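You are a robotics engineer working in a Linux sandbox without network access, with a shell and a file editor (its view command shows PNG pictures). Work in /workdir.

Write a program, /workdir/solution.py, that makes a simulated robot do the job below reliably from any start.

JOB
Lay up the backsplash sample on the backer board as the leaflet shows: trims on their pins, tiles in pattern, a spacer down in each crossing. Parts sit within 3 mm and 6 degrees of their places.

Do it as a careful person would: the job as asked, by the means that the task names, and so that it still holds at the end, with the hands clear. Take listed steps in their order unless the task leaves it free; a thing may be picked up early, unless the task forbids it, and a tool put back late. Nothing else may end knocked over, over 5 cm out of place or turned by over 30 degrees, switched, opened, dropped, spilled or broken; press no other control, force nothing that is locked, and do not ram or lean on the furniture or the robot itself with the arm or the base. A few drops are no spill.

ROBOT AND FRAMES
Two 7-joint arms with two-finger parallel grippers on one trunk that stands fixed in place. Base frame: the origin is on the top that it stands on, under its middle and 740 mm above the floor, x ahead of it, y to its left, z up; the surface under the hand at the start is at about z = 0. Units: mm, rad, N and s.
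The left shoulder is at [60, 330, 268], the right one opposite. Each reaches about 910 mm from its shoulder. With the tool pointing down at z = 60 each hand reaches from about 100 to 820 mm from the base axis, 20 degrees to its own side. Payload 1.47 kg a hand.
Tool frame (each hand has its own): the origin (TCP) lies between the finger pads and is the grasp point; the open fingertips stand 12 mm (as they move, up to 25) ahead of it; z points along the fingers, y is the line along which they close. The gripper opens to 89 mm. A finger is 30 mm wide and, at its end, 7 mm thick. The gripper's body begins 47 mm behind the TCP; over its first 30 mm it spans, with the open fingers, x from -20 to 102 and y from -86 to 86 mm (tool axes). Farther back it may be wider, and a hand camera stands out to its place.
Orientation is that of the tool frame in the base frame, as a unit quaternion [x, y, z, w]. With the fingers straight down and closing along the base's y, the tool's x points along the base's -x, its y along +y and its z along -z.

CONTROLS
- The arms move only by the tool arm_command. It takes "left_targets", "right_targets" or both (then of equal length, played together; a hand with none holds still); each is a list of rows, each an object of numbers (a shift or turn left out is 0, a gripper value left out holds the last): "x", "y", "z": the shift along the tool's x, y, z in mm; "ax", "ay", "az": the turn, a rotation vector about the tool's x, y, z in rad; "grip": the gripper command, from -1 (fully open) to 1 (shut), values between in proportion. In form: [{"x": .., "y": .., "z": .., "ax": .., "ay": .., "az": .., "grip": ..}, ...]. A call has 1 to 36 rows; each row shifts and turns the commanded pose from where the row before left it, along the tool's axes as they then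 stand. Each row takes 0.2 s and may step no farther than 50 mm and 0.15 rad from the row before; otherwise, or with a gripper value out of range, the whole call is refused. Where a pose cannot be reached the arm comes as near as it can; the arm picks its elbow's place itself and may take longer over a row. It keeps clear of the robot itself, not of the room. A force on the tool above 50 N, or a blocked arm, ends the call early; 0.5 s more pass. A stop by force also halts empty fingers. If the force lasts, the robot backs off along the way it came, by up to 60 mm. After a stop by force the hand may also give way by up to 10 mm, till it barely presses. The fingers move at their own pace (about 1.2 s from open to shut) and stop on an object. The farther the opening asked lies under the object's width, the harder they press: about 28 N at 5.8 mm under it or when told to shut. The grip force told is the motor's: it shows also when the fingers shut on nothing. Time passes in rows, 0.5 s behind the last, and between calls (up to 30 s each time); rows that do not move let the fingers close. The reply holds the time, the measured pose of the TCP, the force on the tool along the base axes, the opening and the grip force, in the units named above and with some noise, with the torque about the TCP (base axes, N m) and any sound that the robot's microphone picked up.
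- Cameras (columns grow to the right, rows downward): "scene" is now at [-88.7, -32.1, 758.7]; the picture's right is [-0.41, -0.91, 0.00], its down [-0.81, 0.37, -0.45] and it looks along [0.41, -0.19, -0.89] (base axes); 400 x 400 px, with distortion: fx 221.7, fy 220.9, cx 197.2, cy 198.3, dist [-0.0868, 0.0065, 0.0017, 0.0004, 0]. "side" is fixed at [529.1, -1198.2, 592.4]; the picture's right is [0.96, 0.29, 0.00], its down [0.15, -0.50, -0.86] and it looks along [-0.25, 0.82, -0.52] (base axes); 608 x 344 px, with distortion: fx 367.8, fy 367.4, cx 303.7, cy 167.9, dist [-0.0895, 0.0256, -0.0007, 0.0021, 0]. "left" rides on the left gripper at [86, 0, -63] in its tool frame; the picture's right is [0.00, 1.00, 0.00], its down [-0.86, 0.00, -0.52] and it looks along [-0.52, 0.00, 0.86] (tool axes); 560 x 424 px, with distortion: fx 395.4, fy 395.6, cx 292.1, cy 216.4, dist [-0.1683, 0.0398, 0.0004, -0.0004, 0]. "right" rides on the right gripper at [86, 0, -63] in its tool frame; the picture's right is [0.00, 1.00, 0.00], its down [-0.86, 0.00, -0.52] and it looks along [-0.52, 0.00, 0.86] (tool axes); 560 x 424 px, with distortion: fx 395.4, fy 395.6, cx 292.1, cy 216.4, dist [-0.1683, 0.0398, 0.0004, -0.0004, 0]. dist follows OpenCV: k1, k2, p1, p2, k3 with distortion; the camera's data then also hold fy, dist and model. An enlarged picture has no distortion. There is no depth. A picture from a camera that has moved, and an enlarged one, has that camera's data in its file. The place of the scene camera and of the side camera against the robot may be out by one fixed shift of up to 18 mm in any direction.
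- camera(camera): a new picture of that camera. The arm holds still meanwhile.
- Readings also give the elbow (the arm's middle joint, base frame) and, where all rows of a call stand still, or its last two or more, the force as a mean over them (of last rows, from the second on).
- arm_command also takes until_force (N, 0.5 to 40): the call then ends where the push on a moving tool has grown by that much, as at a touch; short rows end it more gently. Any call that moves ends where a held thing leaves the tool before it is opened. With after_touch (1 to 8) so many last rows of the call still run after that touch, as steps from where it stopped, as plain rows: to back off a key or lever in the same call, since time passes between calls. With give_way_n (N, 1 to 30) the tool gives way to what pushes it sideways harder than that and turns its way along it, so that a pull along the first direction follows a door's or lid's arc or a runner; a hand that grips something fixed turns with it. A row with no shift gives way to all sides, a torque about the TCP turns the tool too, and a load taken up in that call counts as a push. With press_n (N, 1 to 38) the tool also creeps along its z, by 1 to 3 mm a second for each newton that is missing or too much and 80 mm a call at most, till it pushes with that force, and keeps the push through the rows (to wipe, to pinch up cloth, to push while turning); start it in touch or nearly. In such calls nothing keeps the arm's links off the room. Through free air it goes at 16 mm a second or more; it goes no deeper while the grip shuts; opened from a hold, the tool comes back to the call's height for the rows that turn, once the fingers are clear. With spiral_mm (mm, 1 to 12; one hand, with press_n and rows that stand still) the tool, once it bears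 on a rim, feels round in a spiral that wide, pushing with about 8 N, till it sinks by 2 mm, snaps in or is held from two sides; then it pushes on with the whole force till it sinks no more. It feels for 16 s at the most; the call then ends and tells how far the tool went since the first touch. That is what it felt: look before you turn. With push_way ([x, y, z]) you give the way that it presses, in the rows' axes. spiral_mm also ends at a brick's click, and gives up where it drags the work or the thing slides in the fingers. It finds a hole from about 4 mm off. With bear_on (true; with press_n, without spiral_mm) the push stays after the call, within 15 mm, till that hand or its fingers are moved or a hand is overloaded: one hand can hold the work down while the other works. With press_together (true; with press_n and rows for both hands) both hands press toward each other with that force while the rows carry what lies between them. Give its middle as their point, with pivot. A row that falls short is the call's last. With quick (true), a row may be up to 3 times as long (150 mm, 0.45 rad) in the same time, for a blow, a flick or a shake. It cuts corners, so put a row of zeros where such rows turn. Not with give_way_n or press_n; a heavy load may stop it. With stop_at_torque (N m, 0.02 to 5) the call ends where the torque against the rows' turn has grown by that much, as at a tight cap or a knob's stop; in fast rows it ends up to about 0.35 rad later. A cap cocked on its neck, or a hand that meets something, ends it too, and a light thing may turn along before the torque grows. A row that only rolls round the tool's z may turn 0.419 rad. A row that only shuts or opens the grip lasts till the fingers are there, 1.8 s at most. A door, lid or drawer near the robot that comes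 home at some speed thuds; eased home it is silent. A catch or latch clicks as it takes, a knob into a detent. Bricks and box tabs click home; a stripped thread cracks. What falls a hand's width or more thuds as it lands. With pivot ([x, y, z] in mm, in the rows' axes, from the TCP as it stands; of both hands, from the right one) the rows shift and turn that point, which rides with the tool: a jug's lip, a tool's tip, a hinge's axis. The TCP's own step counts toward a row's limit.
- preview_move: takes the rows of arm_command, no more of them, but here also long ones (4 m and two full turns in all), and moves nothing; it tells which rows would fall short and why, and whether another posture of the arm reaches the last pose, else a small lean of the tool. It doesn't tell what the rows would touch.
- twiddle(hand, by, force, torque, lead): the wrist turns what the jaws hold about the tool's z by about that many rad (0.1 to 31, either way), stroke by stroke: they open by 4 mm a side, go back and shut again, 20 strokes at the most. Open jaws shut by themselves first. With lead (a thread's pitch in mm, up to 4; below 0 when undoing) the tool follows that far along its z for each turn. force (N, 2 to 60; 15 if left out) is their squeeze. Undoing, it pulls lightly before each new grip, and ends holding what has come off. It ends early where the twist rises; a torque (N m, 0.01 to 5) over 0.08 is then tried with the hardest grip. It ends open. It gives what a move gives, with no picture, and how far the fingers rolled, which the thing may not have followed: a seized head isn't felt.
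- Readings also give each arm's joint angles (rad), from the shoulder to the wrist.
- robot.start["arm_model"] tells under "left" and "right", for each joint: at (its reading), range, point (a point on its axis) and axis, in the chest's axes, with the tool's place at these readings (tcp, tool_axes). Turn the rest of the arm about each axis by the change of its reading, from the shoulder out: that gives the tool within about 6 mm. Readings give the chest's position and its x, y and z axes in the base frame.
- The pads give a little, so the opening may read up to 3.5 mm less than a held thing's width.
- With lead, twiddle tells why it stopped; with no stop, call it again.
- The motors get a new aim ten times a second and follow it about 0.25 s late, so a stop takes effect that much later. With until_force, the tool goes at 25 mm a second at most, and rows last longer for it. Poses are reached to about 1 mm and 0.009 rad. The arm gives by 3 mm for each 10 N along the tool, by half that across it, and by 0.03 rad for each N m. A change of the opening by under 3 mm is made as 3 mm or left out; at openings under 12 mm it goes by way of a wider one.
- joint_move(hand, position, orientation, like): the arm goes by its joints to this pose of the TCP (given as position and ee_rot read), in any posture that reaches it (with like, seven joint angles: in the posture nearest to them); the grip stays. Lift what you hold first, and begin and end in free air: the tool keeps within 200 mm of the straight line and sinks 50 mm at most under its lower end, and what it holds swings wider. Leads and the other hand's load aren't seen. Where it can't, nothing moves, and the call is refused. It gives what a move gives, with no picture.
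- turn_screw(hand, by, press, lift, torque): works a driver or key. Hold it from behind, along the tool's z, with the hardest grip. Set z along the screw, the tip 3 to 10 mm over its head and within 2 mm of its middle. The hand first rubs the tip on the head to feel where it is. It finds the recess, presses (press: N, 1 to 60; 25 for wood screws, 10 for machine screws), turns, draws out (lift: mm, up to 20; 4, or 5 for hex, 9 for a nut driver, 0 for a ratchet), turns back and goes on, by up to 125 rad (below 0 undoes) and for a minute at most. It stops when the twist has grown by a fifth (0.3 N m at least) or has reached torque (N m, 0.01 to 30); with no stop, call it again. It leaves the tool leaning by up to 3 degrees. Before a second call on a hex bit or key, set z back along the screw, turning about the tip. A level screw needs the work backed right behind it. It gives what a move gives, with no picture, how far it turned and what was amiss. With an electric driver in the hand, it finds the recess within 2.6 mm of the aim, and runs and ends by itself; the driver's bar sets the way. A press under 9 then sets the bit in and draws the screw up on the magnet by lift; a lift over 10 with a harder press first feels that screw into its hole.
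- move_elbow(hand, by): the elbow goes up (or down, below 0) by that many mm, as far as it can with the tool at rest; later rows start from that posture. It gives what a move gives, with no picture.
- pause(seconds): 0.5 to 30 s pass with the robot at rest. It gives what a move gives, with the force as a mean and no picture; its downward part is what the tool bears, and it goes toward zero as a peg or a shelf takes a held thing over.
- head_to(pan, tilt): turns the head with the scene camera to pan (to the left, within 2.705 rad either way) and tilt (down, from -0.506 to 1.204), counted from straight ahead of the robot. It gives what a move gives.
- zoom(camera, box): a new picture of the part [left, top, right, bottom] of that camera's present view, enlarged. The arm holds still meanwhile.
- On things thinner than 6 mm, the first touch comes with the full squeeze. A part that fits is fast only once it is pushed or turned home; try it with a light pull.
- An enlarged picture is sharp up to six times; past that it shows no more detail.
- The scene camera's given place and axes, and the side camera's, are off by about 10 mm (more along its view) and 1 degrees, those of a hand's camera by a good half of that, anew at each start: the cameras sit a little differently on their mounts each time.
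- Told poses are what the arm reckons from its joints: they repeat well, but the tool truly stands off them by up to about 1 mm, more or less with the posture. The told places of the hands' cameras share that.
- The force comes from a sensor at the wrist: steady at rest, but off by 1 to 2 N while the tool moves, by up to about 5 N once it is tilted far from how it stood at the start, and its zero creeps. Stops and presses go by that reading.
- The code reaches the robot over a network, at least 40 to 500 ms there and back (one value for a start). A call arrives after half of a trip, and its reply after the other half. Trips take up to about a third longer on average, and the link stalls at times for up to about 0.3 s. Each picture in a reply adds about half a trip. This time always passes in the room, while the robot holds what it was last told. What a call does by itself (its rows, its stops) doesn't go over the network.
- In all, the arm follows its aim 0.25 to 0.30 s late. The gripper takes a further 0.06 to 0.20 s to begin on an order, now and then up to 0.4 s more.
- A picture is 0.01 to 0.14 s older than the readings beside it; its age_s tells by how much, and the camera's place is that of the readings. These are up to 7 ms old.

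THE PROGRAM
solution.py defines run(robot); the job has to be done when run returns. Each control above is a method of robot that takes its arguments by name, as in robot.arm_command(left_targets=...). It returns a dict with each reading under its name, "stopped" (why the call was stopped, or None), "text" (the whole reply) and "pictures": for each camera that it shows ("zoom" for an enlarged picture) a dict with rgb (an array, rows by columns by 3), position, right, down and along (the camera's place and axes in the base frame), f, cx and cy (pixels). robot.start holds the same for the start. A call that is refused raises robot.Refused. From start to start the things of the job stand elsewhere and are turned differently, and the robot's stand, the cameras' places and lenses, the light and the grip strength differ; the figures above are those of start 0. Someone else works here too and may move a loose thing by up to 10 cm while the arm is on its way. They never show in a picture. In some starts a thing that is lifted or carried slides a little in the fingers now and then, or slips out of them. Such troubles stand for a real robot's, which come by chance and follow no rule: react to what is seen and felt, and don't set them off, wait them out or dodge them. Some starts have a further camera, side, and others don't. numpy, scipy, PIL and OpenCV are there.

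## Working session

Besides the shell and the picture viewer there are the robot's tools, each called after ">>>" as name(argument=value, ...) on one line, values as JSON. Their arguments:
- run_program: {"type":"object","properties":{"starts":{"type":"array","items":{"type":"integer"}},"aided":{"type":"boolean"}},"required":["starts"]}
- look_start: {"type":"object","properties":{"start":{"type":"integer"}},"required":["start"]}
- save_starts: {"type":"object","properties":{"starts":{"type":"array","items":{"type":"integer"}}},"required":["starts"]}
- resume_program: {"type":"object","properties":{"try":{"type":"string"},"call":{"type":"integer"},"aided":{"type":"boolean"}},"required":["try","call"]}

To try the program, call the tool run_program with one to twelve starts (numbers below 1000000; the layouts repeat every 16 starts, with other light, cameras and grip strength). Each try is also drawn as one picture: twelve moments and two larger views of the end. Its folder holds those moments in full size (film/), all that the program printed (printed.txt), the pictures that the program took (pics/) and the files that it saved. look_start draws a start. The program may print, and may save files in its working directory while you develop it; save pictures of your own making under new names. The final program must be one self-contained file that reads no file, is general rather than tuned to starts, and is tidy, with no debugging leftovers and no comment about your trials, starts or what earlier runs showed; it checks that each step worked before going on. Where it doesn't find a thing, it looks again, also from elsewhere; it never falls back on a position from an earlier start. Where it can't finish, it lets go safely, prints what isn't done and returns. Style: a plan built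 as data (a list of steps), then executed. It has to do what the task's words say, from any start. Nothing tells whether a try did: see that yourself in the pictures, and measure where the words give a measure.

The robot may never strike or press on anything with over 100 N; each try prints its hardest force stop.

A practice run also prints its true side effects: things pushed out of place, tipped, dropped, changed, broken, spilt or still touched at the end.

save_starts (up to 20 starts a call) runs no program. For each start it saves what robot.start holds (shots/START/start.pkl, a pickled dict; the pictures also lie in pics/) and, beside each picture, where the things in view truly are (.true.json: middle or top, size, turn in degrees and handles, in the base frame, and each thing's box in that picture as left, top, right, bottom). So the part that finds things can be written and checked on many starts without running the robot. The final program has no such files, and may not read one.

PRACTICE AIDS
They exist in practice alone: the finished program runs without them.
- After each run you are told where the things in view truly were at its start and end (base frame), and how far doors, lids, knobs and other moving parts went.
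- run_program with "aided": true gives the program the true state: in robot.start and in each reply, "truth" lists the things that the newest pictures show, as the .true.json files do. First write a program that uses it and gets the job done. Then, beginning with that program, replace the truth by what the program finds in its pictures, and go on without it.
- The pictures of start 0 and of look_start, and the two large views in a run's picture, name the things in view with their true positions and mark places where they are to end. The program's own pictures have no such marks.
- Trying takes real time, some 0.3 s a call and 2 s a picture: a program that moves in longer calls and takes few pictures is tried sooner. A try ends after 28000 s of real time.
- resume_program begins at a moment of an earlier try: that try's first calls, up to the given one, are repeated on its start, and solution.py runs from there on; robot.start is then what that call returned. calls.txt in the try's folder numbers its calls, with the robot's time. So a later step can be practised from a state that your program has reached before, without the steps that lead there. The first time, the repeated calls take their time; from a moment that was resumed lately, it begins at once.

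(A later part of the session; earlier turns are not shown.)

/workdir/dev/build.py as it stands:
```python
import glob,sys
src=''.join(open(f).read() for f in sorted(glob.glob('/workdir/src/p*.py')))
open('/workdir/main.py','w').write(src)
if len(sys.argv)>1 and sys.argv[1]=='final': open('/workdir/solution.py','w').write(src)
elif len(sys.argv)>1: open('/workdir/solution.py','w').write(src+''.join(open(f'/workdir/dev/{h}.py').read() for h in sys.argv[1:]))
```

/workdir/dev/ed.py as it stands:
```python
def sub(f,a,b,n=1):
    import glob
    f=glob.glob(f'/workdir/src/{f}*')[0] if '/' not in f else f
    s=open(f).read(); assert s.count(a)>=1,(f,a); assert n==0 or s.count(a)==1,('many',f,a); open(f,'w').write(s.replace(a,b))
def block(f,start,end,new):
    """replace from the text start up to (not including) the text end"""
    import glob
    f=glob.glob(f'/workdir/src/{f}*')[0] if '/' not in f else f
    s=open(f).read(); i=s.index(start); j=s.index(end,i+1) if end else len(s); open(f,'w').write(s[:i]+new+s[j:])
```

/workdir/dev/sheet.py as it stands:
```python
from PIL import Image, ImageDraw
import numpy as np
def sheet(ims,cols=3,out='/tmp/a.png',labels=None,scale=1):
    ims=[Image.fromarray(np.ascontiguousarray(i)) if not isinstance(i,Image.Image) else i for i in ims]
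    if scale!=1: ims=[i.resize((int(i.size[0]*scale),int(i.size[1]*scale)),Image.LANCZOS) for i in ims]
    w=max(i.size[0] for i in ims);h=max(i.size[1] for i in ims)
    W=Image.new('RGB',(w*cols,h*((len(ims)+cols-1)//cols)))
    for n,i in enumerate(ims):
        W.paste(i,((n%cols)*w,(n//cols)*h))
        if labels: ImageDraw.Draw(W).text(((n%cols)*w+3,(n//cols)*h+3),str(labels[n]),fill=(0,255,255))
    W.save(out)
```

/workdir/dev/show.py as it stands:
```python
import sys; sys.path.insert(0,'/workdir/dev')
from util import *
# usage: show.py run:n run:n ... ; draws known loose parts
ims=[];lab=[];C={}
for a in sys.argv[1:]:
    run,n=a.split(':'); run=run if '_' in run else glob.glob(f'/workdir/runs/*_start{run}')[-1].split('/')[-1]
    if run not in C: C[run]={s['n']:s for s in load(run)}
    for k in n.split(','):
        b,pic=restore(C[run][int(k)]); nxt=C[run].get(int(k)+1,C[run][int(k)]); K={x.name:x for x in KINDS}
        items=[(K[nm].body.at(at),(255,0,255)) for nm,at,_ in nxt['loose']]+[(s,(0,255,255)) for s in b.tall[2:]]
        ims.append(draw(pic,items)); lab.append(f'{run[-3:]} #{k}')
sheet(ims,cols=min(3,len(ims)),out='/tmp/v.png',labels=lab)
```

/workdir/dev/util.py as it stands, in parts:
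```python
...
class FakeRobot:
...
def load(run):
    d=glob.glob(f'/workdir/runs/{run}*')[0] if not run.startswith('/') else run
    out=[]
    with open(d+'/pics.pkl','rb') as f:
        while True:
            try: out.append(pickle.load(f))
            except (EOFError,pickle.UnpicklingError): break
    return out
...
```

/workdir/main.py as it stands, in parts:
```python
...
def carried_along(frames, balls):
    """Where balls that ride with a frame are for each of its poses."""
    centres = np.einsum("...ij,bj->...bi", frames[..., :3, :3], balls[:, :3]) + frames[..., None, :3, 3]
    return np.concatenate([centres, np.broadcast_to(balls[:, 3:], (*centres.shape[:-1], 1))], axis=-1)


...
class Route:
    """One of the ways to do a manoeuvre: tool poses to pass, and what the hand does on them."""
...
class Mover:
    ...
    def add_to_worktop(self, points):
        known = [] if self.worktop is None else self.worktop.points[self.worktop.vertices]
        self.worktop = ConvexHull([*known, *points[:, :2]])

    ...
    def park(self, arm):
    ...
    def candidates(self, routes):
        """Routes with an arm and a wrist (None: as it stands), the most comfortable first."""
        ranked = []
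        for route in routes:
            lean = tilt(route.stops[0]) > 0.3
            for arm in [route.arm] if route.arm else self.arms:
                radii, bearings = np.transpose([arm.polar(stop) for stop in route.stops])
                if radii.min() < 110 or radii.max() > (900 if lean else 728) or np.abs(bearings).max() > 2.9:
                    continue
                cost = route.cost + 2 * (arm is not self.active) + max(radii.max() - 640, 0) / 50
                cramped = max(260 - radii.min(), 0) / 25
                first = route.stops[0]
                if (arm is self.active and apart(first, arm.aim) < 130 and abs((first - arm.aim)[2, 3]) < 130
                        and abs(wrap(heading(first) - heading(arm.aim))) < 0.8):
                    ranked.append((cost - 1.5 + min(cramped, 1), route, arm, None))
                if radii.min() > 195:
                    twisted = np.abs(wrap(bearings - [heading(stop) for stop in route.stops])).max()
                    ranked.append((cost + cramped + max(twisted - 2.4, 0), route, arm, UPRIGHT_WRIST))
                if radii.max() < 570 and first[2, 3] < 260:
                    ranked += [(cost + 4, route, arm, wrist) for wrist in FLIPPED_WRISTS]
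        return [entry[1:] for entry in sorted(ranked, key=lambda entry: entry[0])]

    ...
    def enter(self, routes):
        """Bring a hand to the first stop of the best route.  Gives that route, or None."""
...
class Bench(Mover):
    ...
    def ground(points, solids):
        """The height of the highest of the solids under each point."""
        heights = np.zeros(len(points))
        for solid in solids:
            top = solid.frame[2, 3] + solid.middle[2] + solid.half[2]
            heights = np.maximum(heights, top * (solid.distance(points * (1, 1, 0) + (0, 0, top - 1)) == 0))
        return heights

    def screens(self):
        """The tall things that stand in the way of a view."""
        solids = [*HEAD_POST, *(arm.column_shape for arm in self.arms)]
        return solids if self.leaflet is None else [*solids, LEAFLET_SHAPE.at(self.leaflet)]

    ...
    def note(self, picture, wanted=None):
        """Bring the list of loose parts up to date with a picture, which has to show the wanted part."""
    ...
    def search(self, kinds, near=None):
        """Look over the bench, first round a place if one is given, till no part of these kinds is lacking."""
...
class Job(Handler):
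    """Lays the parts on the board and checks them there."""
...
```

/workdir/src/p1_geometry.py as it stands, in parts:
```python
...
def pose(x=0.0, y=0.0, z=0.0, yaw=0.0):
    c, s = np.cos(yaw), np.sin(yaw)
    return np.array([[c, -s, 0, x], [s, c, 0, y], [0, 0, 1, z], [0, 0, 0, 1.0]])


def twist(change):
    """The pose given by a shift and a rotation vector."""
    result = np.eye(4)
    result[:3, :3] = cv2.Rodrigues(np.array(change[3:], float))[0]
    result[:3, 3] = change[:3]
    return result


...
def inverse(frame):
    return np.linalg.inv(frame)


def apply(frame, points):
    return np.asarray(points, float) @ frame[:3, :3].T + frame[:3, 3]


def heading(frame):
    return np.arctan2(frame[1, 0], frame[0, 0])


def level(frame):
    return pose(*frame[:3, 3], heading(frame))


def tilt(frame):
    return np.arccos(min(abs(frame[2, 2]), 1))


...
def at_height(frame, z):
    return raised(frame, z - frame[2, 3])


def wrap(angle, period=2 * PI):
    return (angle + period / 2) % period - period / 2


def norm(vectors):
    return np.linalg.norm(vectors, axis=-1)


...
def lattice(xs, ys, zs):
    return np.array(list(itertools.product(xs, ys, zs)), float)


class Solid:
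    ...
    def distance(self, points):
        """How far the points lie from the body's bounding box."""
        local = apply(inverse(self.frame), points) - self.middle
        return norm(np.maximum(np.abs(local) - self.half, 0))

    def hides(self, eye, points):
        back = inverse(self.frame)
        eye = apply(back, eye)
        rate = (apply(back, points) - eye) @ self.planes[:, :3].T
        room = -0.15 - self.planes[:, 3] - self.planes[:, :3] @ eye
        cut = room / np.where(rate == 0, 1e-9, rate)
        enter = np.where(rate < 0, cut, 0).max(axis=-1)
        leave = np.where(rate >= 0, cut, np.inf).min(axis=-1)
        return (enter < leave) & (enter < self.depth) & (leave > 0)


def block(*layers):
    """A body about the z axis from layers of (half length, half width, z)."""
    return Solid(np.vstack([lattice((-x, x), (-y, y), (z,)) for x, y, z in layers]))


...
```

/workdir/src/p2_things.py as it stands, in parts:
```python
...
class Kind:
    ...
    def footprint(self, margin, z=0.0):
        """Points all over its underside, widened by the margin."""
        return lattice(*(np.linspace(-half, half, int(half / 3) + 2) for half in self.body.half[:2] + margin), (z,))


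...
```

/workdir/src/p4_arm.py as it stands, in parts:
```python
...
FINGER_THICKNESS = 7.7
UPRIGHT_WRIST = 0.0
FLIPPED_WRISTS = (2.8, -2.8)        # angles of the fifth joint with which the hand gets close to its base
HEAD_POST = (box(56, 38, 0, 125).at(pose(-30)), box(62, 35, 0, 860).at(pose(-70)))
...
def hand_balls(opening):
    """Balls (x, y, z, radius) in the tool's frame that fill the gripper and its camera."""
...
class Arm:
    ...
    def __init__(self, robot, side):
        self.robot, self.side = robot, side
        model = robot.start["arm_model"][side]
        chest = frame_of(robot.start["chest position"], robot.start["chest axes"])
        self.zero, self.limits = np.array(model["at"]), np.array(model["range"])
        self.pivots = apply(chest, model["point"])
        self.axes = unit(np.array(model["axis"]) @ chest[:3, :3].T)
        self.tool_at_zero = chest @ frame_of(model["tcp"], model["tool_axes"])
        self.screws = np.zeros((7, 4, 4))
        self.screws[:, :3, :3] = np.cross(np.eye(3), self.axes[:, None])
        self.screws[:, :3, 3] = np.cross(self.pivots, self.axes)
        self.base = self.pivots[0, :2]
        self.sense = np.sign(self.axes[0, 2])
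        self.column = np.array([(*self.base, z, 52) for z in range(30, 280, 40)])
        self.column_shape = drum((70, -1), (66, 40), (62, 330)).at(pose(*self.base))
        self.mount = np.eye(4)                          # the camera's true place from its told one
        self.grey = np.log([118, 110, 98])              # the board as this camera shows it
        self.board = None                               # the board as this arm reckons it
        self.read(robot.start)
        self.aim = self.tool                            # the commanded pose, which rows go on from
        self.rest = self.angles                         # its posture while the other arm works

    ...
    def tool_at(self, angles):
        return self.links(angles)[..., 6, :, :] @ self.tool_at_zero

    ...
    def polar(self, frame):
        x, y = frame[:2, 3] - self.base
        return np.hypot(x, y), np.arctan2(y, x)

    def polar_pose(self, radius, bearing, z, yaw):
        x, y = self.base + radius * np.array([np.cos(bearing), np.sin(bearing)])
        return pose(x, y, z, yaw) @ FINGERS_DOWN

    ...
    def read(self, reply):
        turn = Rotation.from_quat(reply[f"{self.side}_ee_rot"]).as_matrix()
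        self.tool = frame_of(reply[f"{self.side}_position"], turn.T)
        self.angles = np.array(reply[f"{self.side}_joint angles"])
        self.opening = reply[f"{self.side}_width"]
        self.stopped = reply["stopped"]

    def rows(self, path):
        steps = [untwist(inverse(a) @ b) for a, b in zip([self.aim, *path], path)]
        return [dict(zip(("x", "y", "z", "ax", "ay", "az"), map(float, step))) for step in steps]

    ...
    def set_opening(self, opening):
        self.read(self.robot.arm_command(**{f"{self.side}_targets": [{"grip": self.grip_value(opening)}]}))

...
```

View /tmp/v.png

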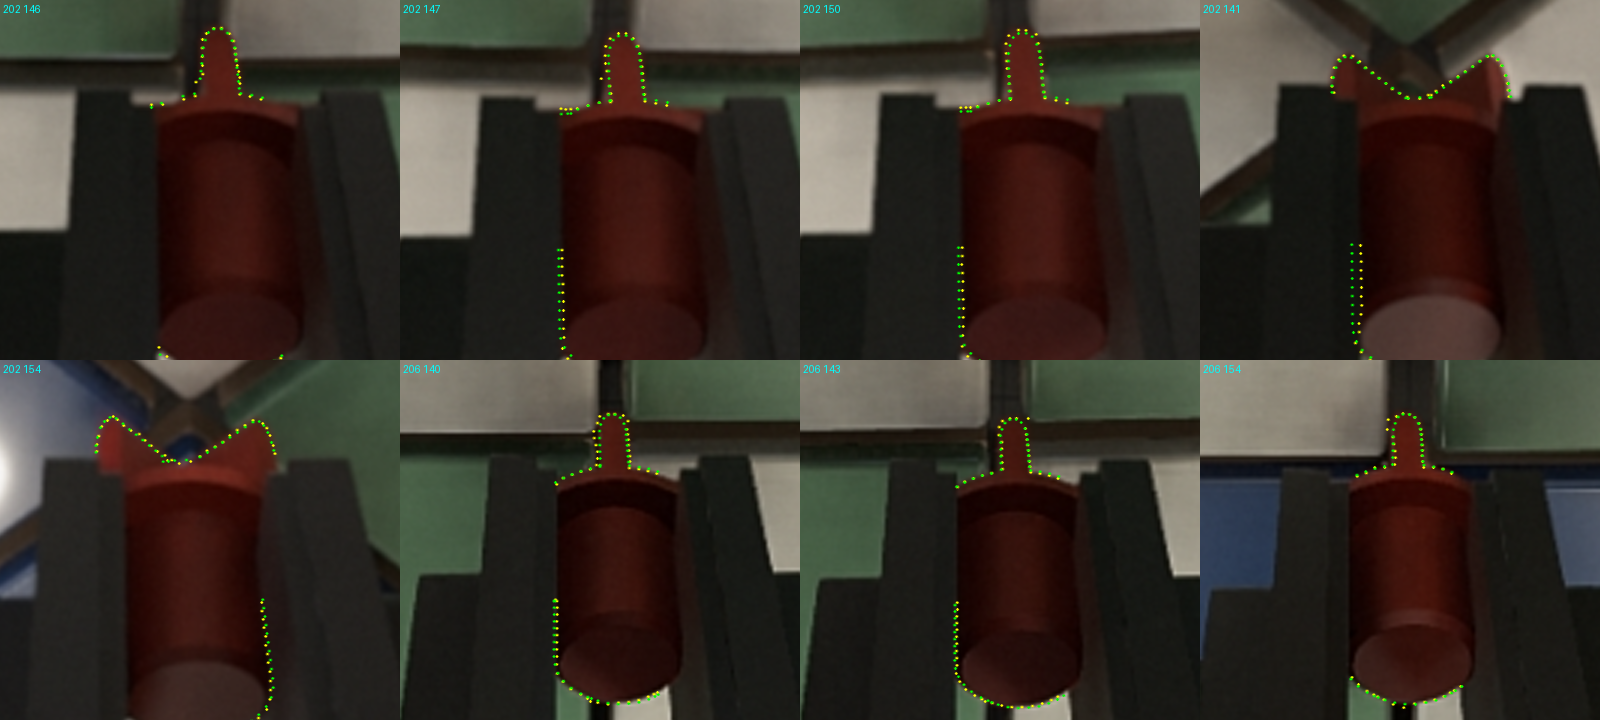

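```bash
cd /workdir; python3 dev/hand_eval.py t 012_start20[1357] | sed -e 's/ p-\?0 / /g' -e 's/ w-\?0 / /g' | awk '{printf "%s;", $0} NR%2==0 {print ""}' | tr -s ' ' | cut -c1-260
```

```text
012_start201; 128.1 trim: |#22 x-0.1 y0.2 z1.2 92/92 v3.5;
 177.9 trim: |#30 x-0.2 y-0.1 z1.0 90/93 v3.2; 204.6 white: |#34 x1.0 y-0.3 z1.0 83/85 |#35 x0.9 y-0.4 z0.7 w-1 82/84 v3.6;
 240.7 white: |#42 x0.9 y-0.2 z0.5 82/84 v3.3; 286.7 green: |#50 x0.2 y0.1 z4.0 84/86 v6.2 |#51 x0.2 y0.8 z3.5 83/85 v6.1 |#52 x0.4 y0.7 z3.7 84/86 v6.3 |#53 x-0.0 y0.5 z3.5 83/85 v6.1;
 338.4 green: |#61 x-0.1 y0.4 z0.5 83/85 v3.0; 375.5 green: |#70 x-0.8 y0.5 z1.6 83/85 v4.3;
 432.8 green: |#78 x0.6 y0.2 z0.3 82/84 v3.4; 473.8 white: |#85 x0.6 y-0.7 z1.6 83/85 v4.6;
 519.3 blue :; 572.1 blue : |#105 x-0.2 y-0.6 z0.6 71/73 v3.6;
 644.8 blue : |#119 x-2.2 y-0.4 z1.8 41/41 v3.4; 692.0 blue : |#129 x1.0 y-0.5 z4.3 w-1 60/73 v10.6;
 734.0 blue : |#138 x-1.4 y-0.5 z1.6 71/72 v3.3; 768.5 white:;
 807.9 white: |#153 x0.8 y-0.7 z0.2 83/85 v3.3; 889.8 white: |#168 x16.0 y-1.8 z-3.8 w-1 49/61 |#169 x28.6 y-1.8 z-5.3 p2 w-1 57/70;
 977.0 white: |#182 x0.1 y-0.9 z-2.7 39/54 v3.4; 1045.8 green: |#192 x-0.3 y-0.4 z2.0 84/86 v4.3;
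 1145.9 green: |#207 x0.5 y-0.5 z-0.3 82/84 v2.7;012_start203;
 102.3 trim: |#19 x-0.6 y0.2 z0.1 90/91 v2.6; 129.6 trim: |#23 x-32.3 y0.3 z0.9 78/84 |#24 x-32.2 y0.2 z0.8 79/84 v3.0;
 164.1 white: |#28 x-0.5 y-0.9 z1.2 65/67 v4.1; 212.5 white: |#36 x1.0 y0.6 z0.1 81/83 v3.6;
 258.5 green: |#43 x0.1 y-1.3 z1.5 71/78 v3.5; 292.7 green: |#51 x0.0 y-1.4 z1.2 72/78 v3.9;
 336.2 green: |#58 x0.4 y0.6 z1.4 62/66 v3.6; 374.2 white: |#65 x1.3 y0.6 z0.1 63/65 v3.0;
 415.0 blue : |#74 x0.2 y-0.2 z0.5 59/61 v3.3; 451.9 blue : |#81 x1.3 y0.4 z0.6 67/70 v3.3;
 484.7 blue : |#88 x0.6 y1.0 z1.0 73/78 v3.6; 519.9 white: |#97 x1.2 y0.1 z0.8 64/66 v3.3;
 568.3 white:; 590.0 white: |#107 x0.9 y0.7 z0.3 64/65 v3.3;
 631.0 green: |#116 x1.1 y0.9 z1.7 72/74 v4.4;012_start205;
 119.1 trim: |#20 x-0.8 y-0.1 z1.1 90/91 v3.0; 146.9 trim: |#24 x0.0 y0.3 z1.9 92/92 v3.3;
 172.3 white:; 197.3 white: |#33 x0.2 y-0.1 z0.8 83/85 v4.1;
 230.4 white: |#42 x-1.5 y-0.2 z1.5 83/84 v3.9; 281.2 green: |#50 x0.1 y1.1 z1.0 64/70 v3.5;
 347.8 green: |#64 x0.4 y1.2 z1.1 65/71 v4.0; 396.1 green:;
 427.6 green:; 459.5 green: |#83 x-0.3 y-0.4 z1.4 83/85 v4.3;
 504.5 white: |#91 x0.6 y-0.5 z1.2 83/85 v3.7; 555.2 blue : |#101 x0.4 y-0.1 z0.3 69/71 v3.4;
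 598.6 blue : |#109 x0.4 y0.1 z1.0 70/72 v3.6; 638.2 blue :;
 714.5 blue : |#133 x-0.2 y-0.1 z-0.8 w-1 59/72 v1.0; 753.0 white:;
012_start207; 109.1 trim: |#20 x-0.2 y0.1 z1.6 81/85 v3.6;
 134.6 trim: |#24 x0.0 y0.0 z1.8 83/85 v3.8; 156.6 white: |#28 x0.6 y-0.4 z0.7 57/59 v4.1;
 193.9 white:; 348.2 white: |#74 x-1.6 y-0.0 z-0.3 46/46 v3.0;
 390.6 green: |#81 x0.3 y-0.9 z1.6 91/94 v3.6; 421.9 green: |#89 x-0.0 y-1.0 z1.3 90/94 v4.3;
 466.1 green: |#97 x0.6 y0.5 z0.9 56/59 v4.5; 508.6 white: |#105 x0.3 y0.6 z0.6 57/59 v3.5;
 541.8 blue :; 562.7 blue : |#118 x0.7 y-0.5 z2.4 53/55 v4.7;
 603.2 blue :; 656.1 blue :;
 699.5 blue : |#150 x0.0 y0.5 z1.5 50/54 |#151 x0.0 y0.6 z1.5 52/54 |#152 x-0.8 y0.7 z2.5 46/54 |#153 x-0.5 y0.3 z1.2 51/53; 741.5 blue : |#158 x-1.7 y0.4 z1.2 48/53 v3.8;
```

```bash
cd /workdir; W=200 dev/L 012_start204 1690 1720 | grep -v "picture\|enter"; echo; W=200 dev/L 012_start206 1085 1115 | grep -v "picture\|enter"; grep -h DOUBT runs/012_start20[0-3]/log.txt runs/012_start20[57]/log.txt | grep -v '\[\]' | cut -c1-170 | head -20; python3 dev/show.py 204:205,206,207 206:183,184,185
```

```text
[1691.2 c1343] fit_board #202 hits 528/696 pin216 d [-1.41 -2.18 -1.23 -0.37 0.5 -0.36]
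[1691.2 c1343] note #202 green:0 white:0 blue :0 trim:0 space:2
[1693.4 c1345] fit_board #203 hits 417/508 pin170 d [-0.54 -0.66 -0.73 0.03 0.29 0.12]
[1693.4 c1345] note #203 green:0 white:0 blue :0 trim:0 space:2
[1693.4 c1345] doubtful_steps DOUBT ['left white tile of row 1', 'left green tile of row 2', 'right green tile of row 2', 'right blue liner of row 3', 'right white tile of row 4'] [cpu 1.50]
[1699.7 c1347] fit_board #204 hits 156/195 pin83 d [ 0.36 -1.48 0.44 -0.36 -0.37 -0.24]
[1699.7 c1347] gauge #204 white tile (-109.1,-70.5,12.0 y-0.9) 49/49 pin13 TRUE [242.0, -81.0, 17.0] y-91.0 t0
[1702.6 c1350] drag white tile [0.93 0.59] (240.0,-81.1,48.6 y-90.3)
[1705.2 c1352] feel_down by 12.0 short 5.2
[1708.0 c1356] fit_board #205 hits 122/141 pin54 d [ 0.22 -1.9 0.24 -0.3 -0.55 -0.02]
[1708.0 c1356] gauge #205 white tile (-108.5,-70.2,12.0 y-0.5) 48/48 pin12 TRUE [243.0, -82.0, 17.0] y-91.0 t0
[1709.5 c1358] fit_board #206 hits 235/269 pin130 d [ 0.09 -1.27 0.24 -0.17 -0.23 -0.01]
[1709.5 c1358] gauge #206 green tile (-108.9,-16.8,12.0 y0.3) 55/72 pin8 TRUE [297.0, -81.0, 17.0] y-90.0 t0
[1710.7 c1360] drag green tile [0.7 1.07] (293.7,-80.8,48.6 y-89.1)
[1713.4 c1362] feel_down by 12.0 short 5.3
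[1716.2 c1366] fit_board #207 hits 234/267 pin131 d [-0.03 -1.25 0.24 -0.19 -0.23 0.01]
[1716.2 c1366] SETBACK the green tile does not lie where it was put

[1085.0 c729] feel_down by 53.8 short 15.9
[1092.4 c735] fit_board #179 hits 494/602 pin168 d [-1.4 -0.4 -1.73 -0.51 0.64 -0.15]
[1092.4 c735] note #179 green:0 white:0 blue :0 trim:0 space:1
[1095.0 c737] fit_board #180 hits 466/575 pin173 d [-0.16 0.94 -1.16 0.12 0.03 -0.11]
[1095.0 c737] note #180 green:0 white:0 blue :0 trim:0 space:1
[1097.7 c739] fit_board #181 hits 330/436 pin153 d [-1.47 -0.06 -1.65 -0.47 0.94 0. ]
[1097.7 c739] note #181 green:0 white:0 blue :0 trim:0 space:1
[1097.7 c739] doubtful_steps DOUBT ['right white tile of row 1', 'left blue liner of row 3', 'left spacer over row 1', 'left spacer over row 2', 'left spacer over row 3'] [cpu 1.37]
[1104.3 c741] fit_board #182 hits 202/226 pin69 d [-0.15 -0.39 -0.46 -0.07 0.82 -0.3 ]
[1104.3 c741] gauge #182 white tile (108.5,-70.3,12.0 y-0.2) 44/44 pin13 TRUE [242.0, -299.0, 17.0] y90.0 t0
[1111.7 c743] fit_board #183 hits 209/233 pin114 d [-0.18 0.07 -0.07 0.23 0.61 -0.05]
[1111.7 c743] SETBACK the blue liner does not lie where it was put
[ 374.3 c239] doubtful_steps DOUBT ['right white tile of row 1'] [cpu 0.78]
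[ 689.2 c474] doubtful_steps DOUBT ['left trim', 'right white tile of row 1', 'middle green tile of row 1', 'left green tile of row 2'] [cpu 0.80]
[ 729.6 c504] doubtful_steps DOUBT ['left trim', 'right white tile of row 1'] [cpu 0.77]
[ 900.5 c631] doubtful_steps DOUBT ['right white tile of row 4'] [cpu 1.29]
[1099.0 c765] doubtful_steps DOUBT ['left spacer over row 2'] [cpu 1.55]
[ 318.2 c215] doubtful_steps DOUBT ['left white tile of row 1', 'right white tile of row 1'] [cpu 0.62]
[ 532.4 c388] doubtful_steps DOUBT ['right white tile of row 1'] [cpu 1.16]
[ 626.3 c460] doubtful_steps DOUBT ['right white tile of row 1'] [cpu 0.69]
[ 717.7 c532] doubtful_steps DOUBT ['right white tile of row 1'] [cpu 1.21]
[ 781.8 c584] doubtful_steps DOUBT ['left white tile of row 1'] [cpu 1.23]
[ 861.6 c643] doubtful_steps DOUBT ['left white tile of row 1'] [cpu 1.81]
[1116.0 c807] doubtful_steps DOUBT ['right blue liner of row 3'] [cpu 2.11]
[1545.4 c1063] doubtful_steps DOUBT ['left white tile of row 1', 'middle green tile of row 1'] [cpu 1.62]
[1736.5 c1158] doubtful_steps DOUBT ['left white tile of row 1', 'right blue liner of row 3'] [cpu 2.03]
[2016.3 c1314] doubtful_steps DOUBT ['left blue liner of row 3', 'right spacer over row 2'] [cpu 2.18]
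[2698.6 c1636] doubtful_steps DOUBT ['middle green tile of row 4', 'left spacer over row 1'] [cpu 2.31]
[2972.0 c1771] doubtful_steps DOUBT ['right blue liner of row 3'] [cpu 2.14]
[3242.7 c1908] doubtful_steps DOUBT ['left white tile of row 1'] [cpu 1.79]
[1033.2 c614] doubtful_steps DOUBT ['left trim'] [cpu 1.45]
[1262.2 c757] doubtful_steps DOUBT ['right spacer over row 1', 'left spacer over row 3'] [cpu 2.31]
```

View /tmp/v.png

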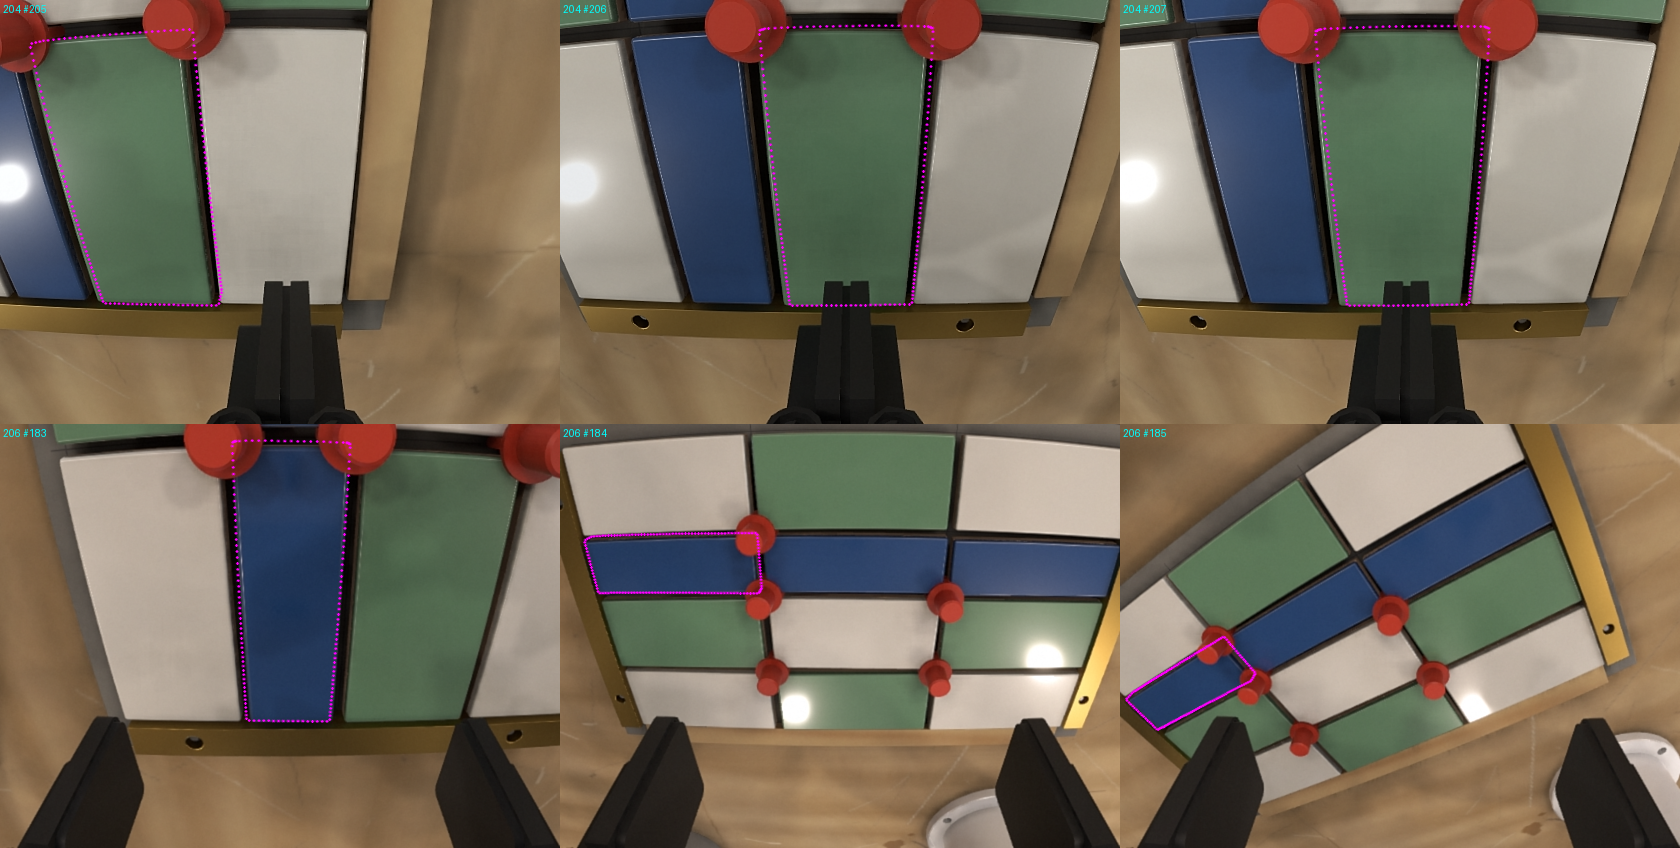

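```bash
cd /workdir; cat > /tmp/t3.py <<'E'
import sys,re; sys.path.insert(0,'/workdir/dev')
from util import *
job=Job(FakeRobot(0)); out=[]
for f in glob.glob('/workdir/runs/0*/log.txt'):
    for l in open(f):
        m=re.search(r'\. (\w+) ([lr]) \d+ \((.*?)\) w (\S+) F .* q (\[.*?\])(.*)',l)
        if not m: continue
        arm=job.arms[m[2]=='r']; q=np.array(json.loads(m[5])); T=arm.tool_at(q); r,b=arm.polar(T)
        if r>215: continue
        hand=carried_along(T[None],hand_balls(float(m[4])))
        d=norm(hand[0,:,None,:3]-arm.column[:,:3])-hand[0,:,3:]-52; i,j=np.unravel_index(d.argmin(),d.shape)
        out.append((d.min(),f[14:26],l[1:7],round(r),round(T[2,3]),round(np.degrees(wrap(heading(T)-b))),m[4],hand_balls(float(m[4]))[i].round().tolist(),arm.column[j,2],m[6][:70]))
for o in sorted(out)[:22]: print('%.0f'%o[0],*o[1:])
for n in range(16):
    t=[x for x in glob.glob(f'/workdir/shots/{n}/pics/*scene*.true.json')]
    d=json.load(open(t[0])); d=d if isinstance(d,list) else d.get('things',d)
    print(n,sorted(round(min(norm(np.array((x.get('centre') or x.get('top'))[:2])-a.base) for a in job.arms)) for x in d)[:2],end='; ')
E
python3 /tmp/t3.py; grep -h PREVIEW runs/012*/log.txt | cut -c1-330 | head -5
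```

```text
7 012_start204  910.4 137 99 -70 88.8 [0.0, 62.0, -62.0, 24.0] 150.0    
7 012_start204 1013.4 138 99 -69 88.8 [0.0, 62.0, -62.0, 24.0] 150.0    
8 012_start204  824.4 137 100 -68 88.8 [0.0, 62.0, -62.0, 24.0] 150.0    
8 012_start204 1302.6 138 100 -69 88.8 [0.0, 62.0, -62.0, 24.0] 150.0    
10 012_start204 1227.7 141 99 -68 88.8 [0.0, 62.0, -62.0, 24.0] 150.0    
10 012_start207 2393.4 124 99 50 88.8 [0.0, -62.0, -62.0, 24.0] 150.0    
11 012_start207 1635.9 124 99 49 88.8 [0.0, -62.0, -62.0, 24.0] 150.0    
11 012_start207  985.9 124 99 49 88.8 [0.0, -62.0, -62.0, 24.0] 150.0    
12 012_start207 1448.6 125 100 50 88.4 [0.0, -62.0, -62.0, 24.0] 150.0    
12 012_start207 2496.7 125 100 50 88.8 [0.0, -62.0, -62.0, 24.0] 150.0    
13 012_start202  865.3 128 100 61 62.2 [0.0, -49.0, -62.0, 24.0] 150.0    
13 012_start202  883.4 128 100 61 62.2 [0.0, -49.0, -62.0, 24.0] 150.0    
13 012_start202  859.3 128 100 61 62.2 [0.0, -49.0, -62.0, 24.0] 150.0    
13 012_start207  922.2 117 98 51 39.9 [0.0, -22.0, -105.0, 38.0] 190.0    
13 012_start201 1178.9 166 168 163 88.7 [86.0, 0.0, -68.0, 23.0] 230.0    
13 012_start202  869.1 128 99 60 62.2 [0.0, -49.0, -62.0, 24.0] 150.0    
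14 012_start202  853.6 128 100 60 62.2 [0.0, -49.0, -62.0, 24.0] 150.0    
14 012_start202  855.5 128 100 60 62.2 [0.0, -49.0, -62.0, 24.0] 150.0    
14 012_start207 1813.6 119 99 52 39.6 [0.0, -22.0, -105.0, 38.0] 190.0    
14 012_start207 2469.3 126 101 49 88.8 [0.0, -62.0, -62.0, 24.0] 150.0    
14 012_start207 2040.5 127 101 49 88.8 [0.0, -62.0, -62.0, 24.0] 150.0    
14 012_start207 1621.5 118 98 53 39.6 [0.0, -22.0, -105.0, 38.0] 190.0    
0 [142, 174]; 1 [126, 167]; 2 [136, 148]; 3 [164, 178]; 4 [176, 223]; 5 [117, 170]; 6 [202, 246]; 7 [157, 227]; 8 [196, 201]; 9 [172, 238]; 10 [130, 148]; 11 [163, 194]; 12 [134, 211]; 13 [153, 198]; 14 [177, 189]; 15 [108, 118]; [ 837.7 c490] PREVIEW left hand would fall short: row 2 (row 2: the arm would meet the robot's body; short by 31.0 mm and 0.0 rad; another posture of the arm reaches the last pose)
[ 843.1 c494] PREVIEW left hand would fall short: row 2 (row 2: the arm would meet the robot's body; short by 17.0 mm and 0.0 rad; another posture of the arm reaches the last pose)
[ 850.8 c500] PREVIEW left hand would fall short: row 2 (row 2: the arm would meet the robot's body; short by 30.0 mm and 0.0 rad; another posture of the arm reaches the last pose)
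[ 853.6 c503] PREVIEW left hand would fall short: row 2, 3 (row 2: the arm would meet the robot's body; short by 6.0 mm and 0.0 rad; another posture of the arm reaches the last pose)
[ 855.5 c505] PREVIEW left hand would fall short: row 2, 3 (row 2: the arm would meet the robot's body; short by 6.0 mm and 0.0 rad; another posture of the arm reaches the last pose)
```

```bash
cd /workdir; cat > dev/probe2.py <<'E'


import re as _re, json as _json
def run(robot):
    job = Job(robot); out = []
    job.add_to_worktop(lattice((-300, 900), (-900, 900), (0,)))
    job.park(job.arms[1]); arm = job.arms[0]; job.active = arm
    for bearing in (-0.9, 0.2, 1.4):
        for rel in (0, 0.8, 1.57, -1.2):
            start = arm.polar_pose(230, bearing, 130, bearing + rel)
            route = job.enter([Route([start, arm.polar_pose(190, bearing, 130, bearing + rel)], 62, arm=arm)])
            if route is None: print('none', bearing, rel); continue
            for opening in (62, 0):
                arm.set_opening(opening)
                for z in (24, 40, 60, 100):
                    path = [arm.polar_pose(r, bearing, z, bearing + rel) for r in range(210, 69, -4)]
                    text = robot.preview_move(left_targets=arm.rows(path))['text']
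                    m = _re.search(r'row (\d+)', text)
                    out.append(dict(bearing=bearing, rel=rel, opening=opening, z=z, r=m and 210 - 4 * (int(m[1]) - 1), q=arm.angles.tolist(), text=text[:400]))
    _json.dump(out, open('probe.json', 'w'))
E
python3 dev/build.py probe2
```

```text
(no output)
```

>>> run_program(starts=[0])

```text
start 0: the program ran to its end; ended at 160 s after 153 calls; force stops 0; side effects: none; picture: runs/015_start0/film.png
truly, at the start (base frame, mm): backer board middle [301.0, -274.0, 11.0], turned -91.0 degrees; edge trim middle [466.0, -729.0, 6.0], turned 75.0 degrees; edge trim middle [390.0, -641.0, 6.0], turned -98.0 degrees; wall tile middle [197.0, -677.0, 5.0], turned 45.0 degrees; wall tile middle [565.0, 188.0, 5.0], turned 39.0 degrees; wall tile middle [299.0, 120.0, 5.0], turned -84.0 degrees; wall tile middle [505.0, 5.0, 5.0], turned -139.0 degrees; wall tile middle [297.0, -14.0, 5.0], turned -99.0 degrees; wall tile middle [383.0, 140.0, 5.0], turned -82.0 degrees; liner tile middle [409.0, -542.0, 5.0], turned -86.0 degrees; liner tile middle [59.0, -472.0, 5.0], turned 44.0 degrees; liner tile middle [299.0, -547.0, 5.0], turned 150.0 degrees; wall tile middle [152.0, 182.0, 5.0], turned 108.0 degrees; wall tile middle [386.0, -1.0, 5.0], turned -106.0 degrees; wall tile middle [116.0, -33.0, 5.0], turned 180.0 degrees; cross spacer middle [115.0, -120.0, 14.0], turned 1.0 degrees
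truly, at the end (base frame, mm): backer board middle [301.0, -274.0, 11.0], turned -91.0 degrees; edge trim middle [466.0, -729.0, 6.0], turned 75.0 degrees; edge trim middle [390.0, -641.0, 6.0], turned -98.0 degrees; wall tile middle [197.0, -677.0, 5.0], turned 45.0 degrees; wall tile middle [565.0, 188.0, 5.0], turned 39.0 degrees; wall tile middle [299.0, 120.0, 5.0], turned -84.0 degrees; wall tile middle [505.0, 5.0, 5.0], turned -139.0 degrees; wall tile middle [297.0, -14.0, 5.0], turned -99.0 degrees; wall tile middle [383.0, 140.0, 5.0], turned -82.0 degrees; liner tile middle [409.0, -542.0, 5.0], turned -86.0 degrees; liner tile middle [59.0, -472.0, 5.0], turned 44.0 degrees; liner tile middle [299.0, -547.0, 5.0], turned 150.0 degrees; wall tile middle [152.0, 182.0, 5.0], turned 108.0 degrees; wall tile middle [386.0, -1.0, 5.0], turned -106.0 degrees; wall tile middle [116.0, -33.0, 5.0], turned 180.0 degrees; cross spacer middle [115.0, -120.0, 14.0], turned 1.0 degrees
```

```bash
cd /workdir; cat runs/015_start0/printed.txt | head -5; cat > /tmp/t4.py <<'E'
import sys,re; sys.path.insert(0,'/workdir/dev')
from util import *
job=Job(FakeRobot(0)); arm=job.arms[0]
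D=json.load(open('/workdir/runs/015_start0/probe.json'))
for k in range(0,len(D),8):
    d=D[k]; s=f"b{d['bearing']} rel{d['rel']} q4 {d['q'][4]:.1f}: "
    for d in D[k:k+8]:
        why=re.search(r'\(row \d+: (.*?);',d['text']); why='' if not why else 'B' if 'body' in why[1] else 'o'
        if d['r']:
            T=arm.polar_pose(d['r'],d['bearing'],d['z'],d['bearing']+d['rel']); hand=carried_along(T[None],hand_balls(d['opening']))[0]
            rr=norm(hand[:,:2]-arm.base)-hand[:,3]; lo=hand[:,2]<100
            s+=f" w{d['opening']}z{d['z']}:{d['r']}{why}"+(f"({rr[lo].min() if lo.any() else 0:.0f},{rr[~lo].min():.0f})" if why=='B' else '')
        else: s+=' -'
    print(s)
print(set(re.search(r'\(row \d+: (.*?);',d['text'])[1] for d in D if d['r'] and re.search(r'\(row \d+: (.*?);',d['text'])))
E
python3 /tmp/t4.py
```

```text
b-0.9 rel0 q4 2.8:  w62z24:118B(104,54) w62z40:118B(107,54) w62z60:118B(107,54) w62z100:118B(110,54) w0z24:118B(95,54) w0z40:118B(100,54) w0z60:118B(100,54) w0z100:118B(102,54)
b-0.9 rel0.8 q4 2.9:  w62z24:122B(69,69) w62z40:122B(76,69) w62z60:118B(73,65) w62z100:114B(81,61) w0z24:118B(82,65) w0z40:114B(86,61) w0z60:110B(82,57) w0z100:114B(95,61)
b-0.9 rel1.57 q4 2.9:  w62z24:150B(77,86) w62z40:146B(83,73) w62z60:138B(75,65) w62z100:138B(99,65) w0z24:126B(84,62) w0z40:126B(94,62) w0z60:114B(82,50) w0z100:114B(98,50)
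b-0.9 rel-1.2 q4 2.9:  w62z24:138B(70,80) w62z40:134B(75,66) w62z60:126B(67,58) w62z100:126B(86,58) w0z24:122B(81,64) w0z40:118B(87,60) w0z60:110B(79,52) w0z100:118B(100,60)
b0.2 rel0 q4 2.8:  w62z24:126B(111,62) w62z40:126B(114,62) w62z60:126B(114,62) w62z100:118B(110,54) w0z24:126B(103,62) w0z40:126B(108,62) w0z60:126B(108,62) w0z100:118B(102,54)
b0.2 rel0.8 q4 2.9:  w62z24:122B(69,69) w62z40:118B(73,65) w62z60:118B(73,65) w62z100:114B(81,61) w0z24:122B(86,69) w0z40:118B(90,65) w0z60:114B(86,61) w0z100:114B(95,61)
b0.2 rel1.57 q4 2.9:  w62z24:158B(85,94) w62z40:154B(91,81) w62z60:146B(83,73) w62z100:146B(107,73) w0z24:130B(88,66) w0z40:130B(98,66) w0z60:122B(90,58) w0z100:122B(106,58)
b0.2 rel-1.2 q4 2.8:  w62z24:150B(82,92) w62z40:146B(87,78) w62z60:138B(79,70) w62z100:138B(98,70) w0z24:130B(89,72) w0z40:126B(95,68) w0z60:118B(87,60) w0z100:122B(104,64)
b1.4 rel0 q4 2.8:  w62z24:118B(104,54) w62z40:118B(107,54) w62z60:118B(107,54) w62z100:118B(110,54) w0z24:118B(95,54) w0z40:118B(100,54) w0z60:118B(100,54) w0z100:118B(102,54)
b1.4 rel0.8 q4 2.8:  w62z24:114B(62,61) w62z40:110B(65,57) w62z60:110B(65,57) w62z100:110B(77,57) w0z24:110B(74,57) w0z40:110B(82,57) w0z60:110B(82,57) w0z100:110B(91,57)
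b1.4 rel1.57 q4 2.9:  w62z24:142B(69,78) w62z40:142B(79,69) w62z60:142B(79,69) w62z100:142B(103,69) w0z24:118B(76,54) w0z40:118B(86,54) w0z60:114B(82,50) w0z100:114B(98,50)
b1.4 rel-1.2 q4 2.8:  w62z24:138B(70,80) w62z40:134B(75,66) w62z60:134B(75,66) w62z100:134B(94,66) w0z24:114B(73,56) w0z40:114B(83,56) w0z60:114B(83,56) w0z100:114B(96,56)
{"the arm would meet the robot's body"}
```

```bash
cd /workdir; cat > /tmp/e2.py <<'E'
import sys; sys.path.insert(0,'/workdir/dev')
from ed import *
block('p1','''    def hides(self, eye, points):''','''def block(*layers):''','''    def passage(self, starts, ends):
        """The share of their way at which rays enter the body; infinite where they miss it."""
        back = inverse(self.frame)
        starts = apply(back, starts)
        rate = (apply(back, ends) - starts) @ self.planes[:, :3].T
        cut = -(0.15 + self.planes[:, 3] + starts @ self.planes[:, :3].T) / np.where(rate == 0, 1e-9, rate)
        enter = np.where(rate < 0, cut, 0).max(axis=-1)
        return np.where(enter < np.where(rate >= 0, cut, np.inf).min(axis=-1), enter, np.inf)

    def hides(self, eye, points):
        return self.passage(eye, points) < self.depth

    def top(self, points):
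        """The height of the body's upper side over or under the points; zero beside it."""
        feet = points * (1, 1, 0)
        return np.maximum(100.15 - 100 * self.passage(feet + (0, 0, 100), feet), 0)


''')
block('p6','''        heights = np.zeros(len(points))
        for solid in solids:''','''    def screens(self):''','''        middle = points.mean(axis=0)
        reach = norm(points - middle).max() + 40
        return np.max([np.zeros(len(points)),
                       *(solid.top(points) for solid in solids if solid.distance(middle) < reach)], axis=0)

    def resting(self, kind, at, solids):
        """The pose in which a part comes to rest at this place, on the table and the solids."""
        spots = kind.footprint(-2)
        heights = self.ground(apply(level(at), spots), solids)
        if np.ptp(heights) < 1:
            return at_height(level(at), heights.max())
        rise_x, rise_y, z = linprog((0, 0, 1), -(spots + (0, 0, 1)), -heights, bounds=(None, None)).x
        return at_height(level(at), z) @ twist([0, 0, 0, *np.arctan([rise_y, -rise_x]), 0])

''')
sub('p4','''np.array([(*self.base, z, 52) for z in range(30, 280, 40)])''','''np.array([(*self.base, 30 + 40 * k, r) for k, r in enumerate((90, 90, 78, 76, 72, 64, 56))])''')
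sub('p5','''            lean = tilt(route.stops[0]) > 0.3
            for arm in [route.arm] if route.arm else self.arms:
                radii, bearings = np.transpose([arm.polar(stop) for stop in route.stops])
                if radii.min() < 110 or radii.max() > (900 if lean else 728) or np.abs(bearings).max() > 2.9:
''','''            wrists = [stop @ pose(z=-WRIST_LENGTH) for stop in route.stops]
            farthest = 728 + 100 * max(tilt(stop) for stop in route.stops)
            for arm in [route.arm] if route.arm else self.arms:
                radii, bearings = np.transpose([arm.polar(wrist) for wrist in wrists])
                if radii.min() < 110 or radii.max() > farthest or np.abs(bearings).max() > 2.9:
''')
sub('p4','''UPRIGHT_WRIST = 0.0
''','''WRIST_LENGTH = 247.0                # from the TCP back to the sixth joint
UPRIGHT_WRIST = 0.0
''')
E
python3 /tmp/e2.py; python3 dev/build.py
cat > dev/prop_data.py <<'E'
import sys,re; sys.path.insert(0,'/workdir/dev')
from util import *
# collect pictures that were given to note(), with truth
data=[]
for d in sorted(sum((glob.glob(f'/workdir/runs/{r}*') for r in sys.argv[1:]),[])):
    noted={int(m[2]):m[1] for m in re.finditer(r'note (?:wanted \((.*?)\) )?#(\d+)',open(d+'/log.txt').read())}
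    L=load(d); calib=[s for s in L if s['loose']]
    for s in L:
        if s['n'] in noted and s['truth'] and s['loose']:
            data.append(dict(s,run=d[-3:],wanted=noted[s['n']]))
pickle.dump(data,open('/tmp/noted.pkl','wb')); print(len(data))
seen={}
for s in data:
    for x in s['truth']:
        if 'tile' in x['name'] and (x['tilt']>2 or min(abs(x['centre'][2]-5),abs(x['centre'][2]-17))>1.5):
            seen.setdefault((s['run'],x['name'],tuple(x['centre']),x['tilt']),[]).append(s['n'])
for k,v in seen.items(): print(k,v[:12])
E
python3 dev/prop_data.py 012_; python3 -c "
import pickle
d=pickle.load(open('/tmp/noted.pkl','rb')); print(d[50]['truth'][1])"
```

```text
1122
('201', 'wall tile', (451.0, -101.0, 11.0), 15) [145, 146, 147, 148, 151, 152, 158, 159, 160, 161, 162, 163]
('201', 'wall tile', (451.0, -103.0, 11.0), 15) [171, 172, 173, 174, 176, 177, 178, 179, 180, 181]
('205', 'liner tile', (358.0, -310.0, 22.0), 6) [117, 118, 119, 120, 123, 124, 125, 126, 131, 132]
('205', 'wall tile', (429.0, -96.0, 16.0), 30) [141, 142, 143, 148, 149, 150, 151, 152, 156, 157, 158, 159]
('207', 'wall tile', (204.0, -497.0, 12.0), 18) [35, 36, 37, 39, 40, 41, 42, 43, 44, 45, 46, 47]
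('207', 'liner tile', (337.0, -527.0, 11.0), 7) [113, 114, 115, 116, 117]
('207', 'liner tile', (449.0, -474.0, 11.0), 24) [127, 128, 129, 130, 131, 132, 133, 134, 135, 136, 137, 138]
('207', 'liner tile', (451.0, -473.0, 11.0), 23) [141, 142, 143]
{'name': 'edge trim', 'centre': [308.0, -447.0, 19.0], 'size': [16.0, 196.0, 12.0], 'yaw': -92.0, 'tilt': 0, 'foot_top_z': [13.0, 25.0]}
```

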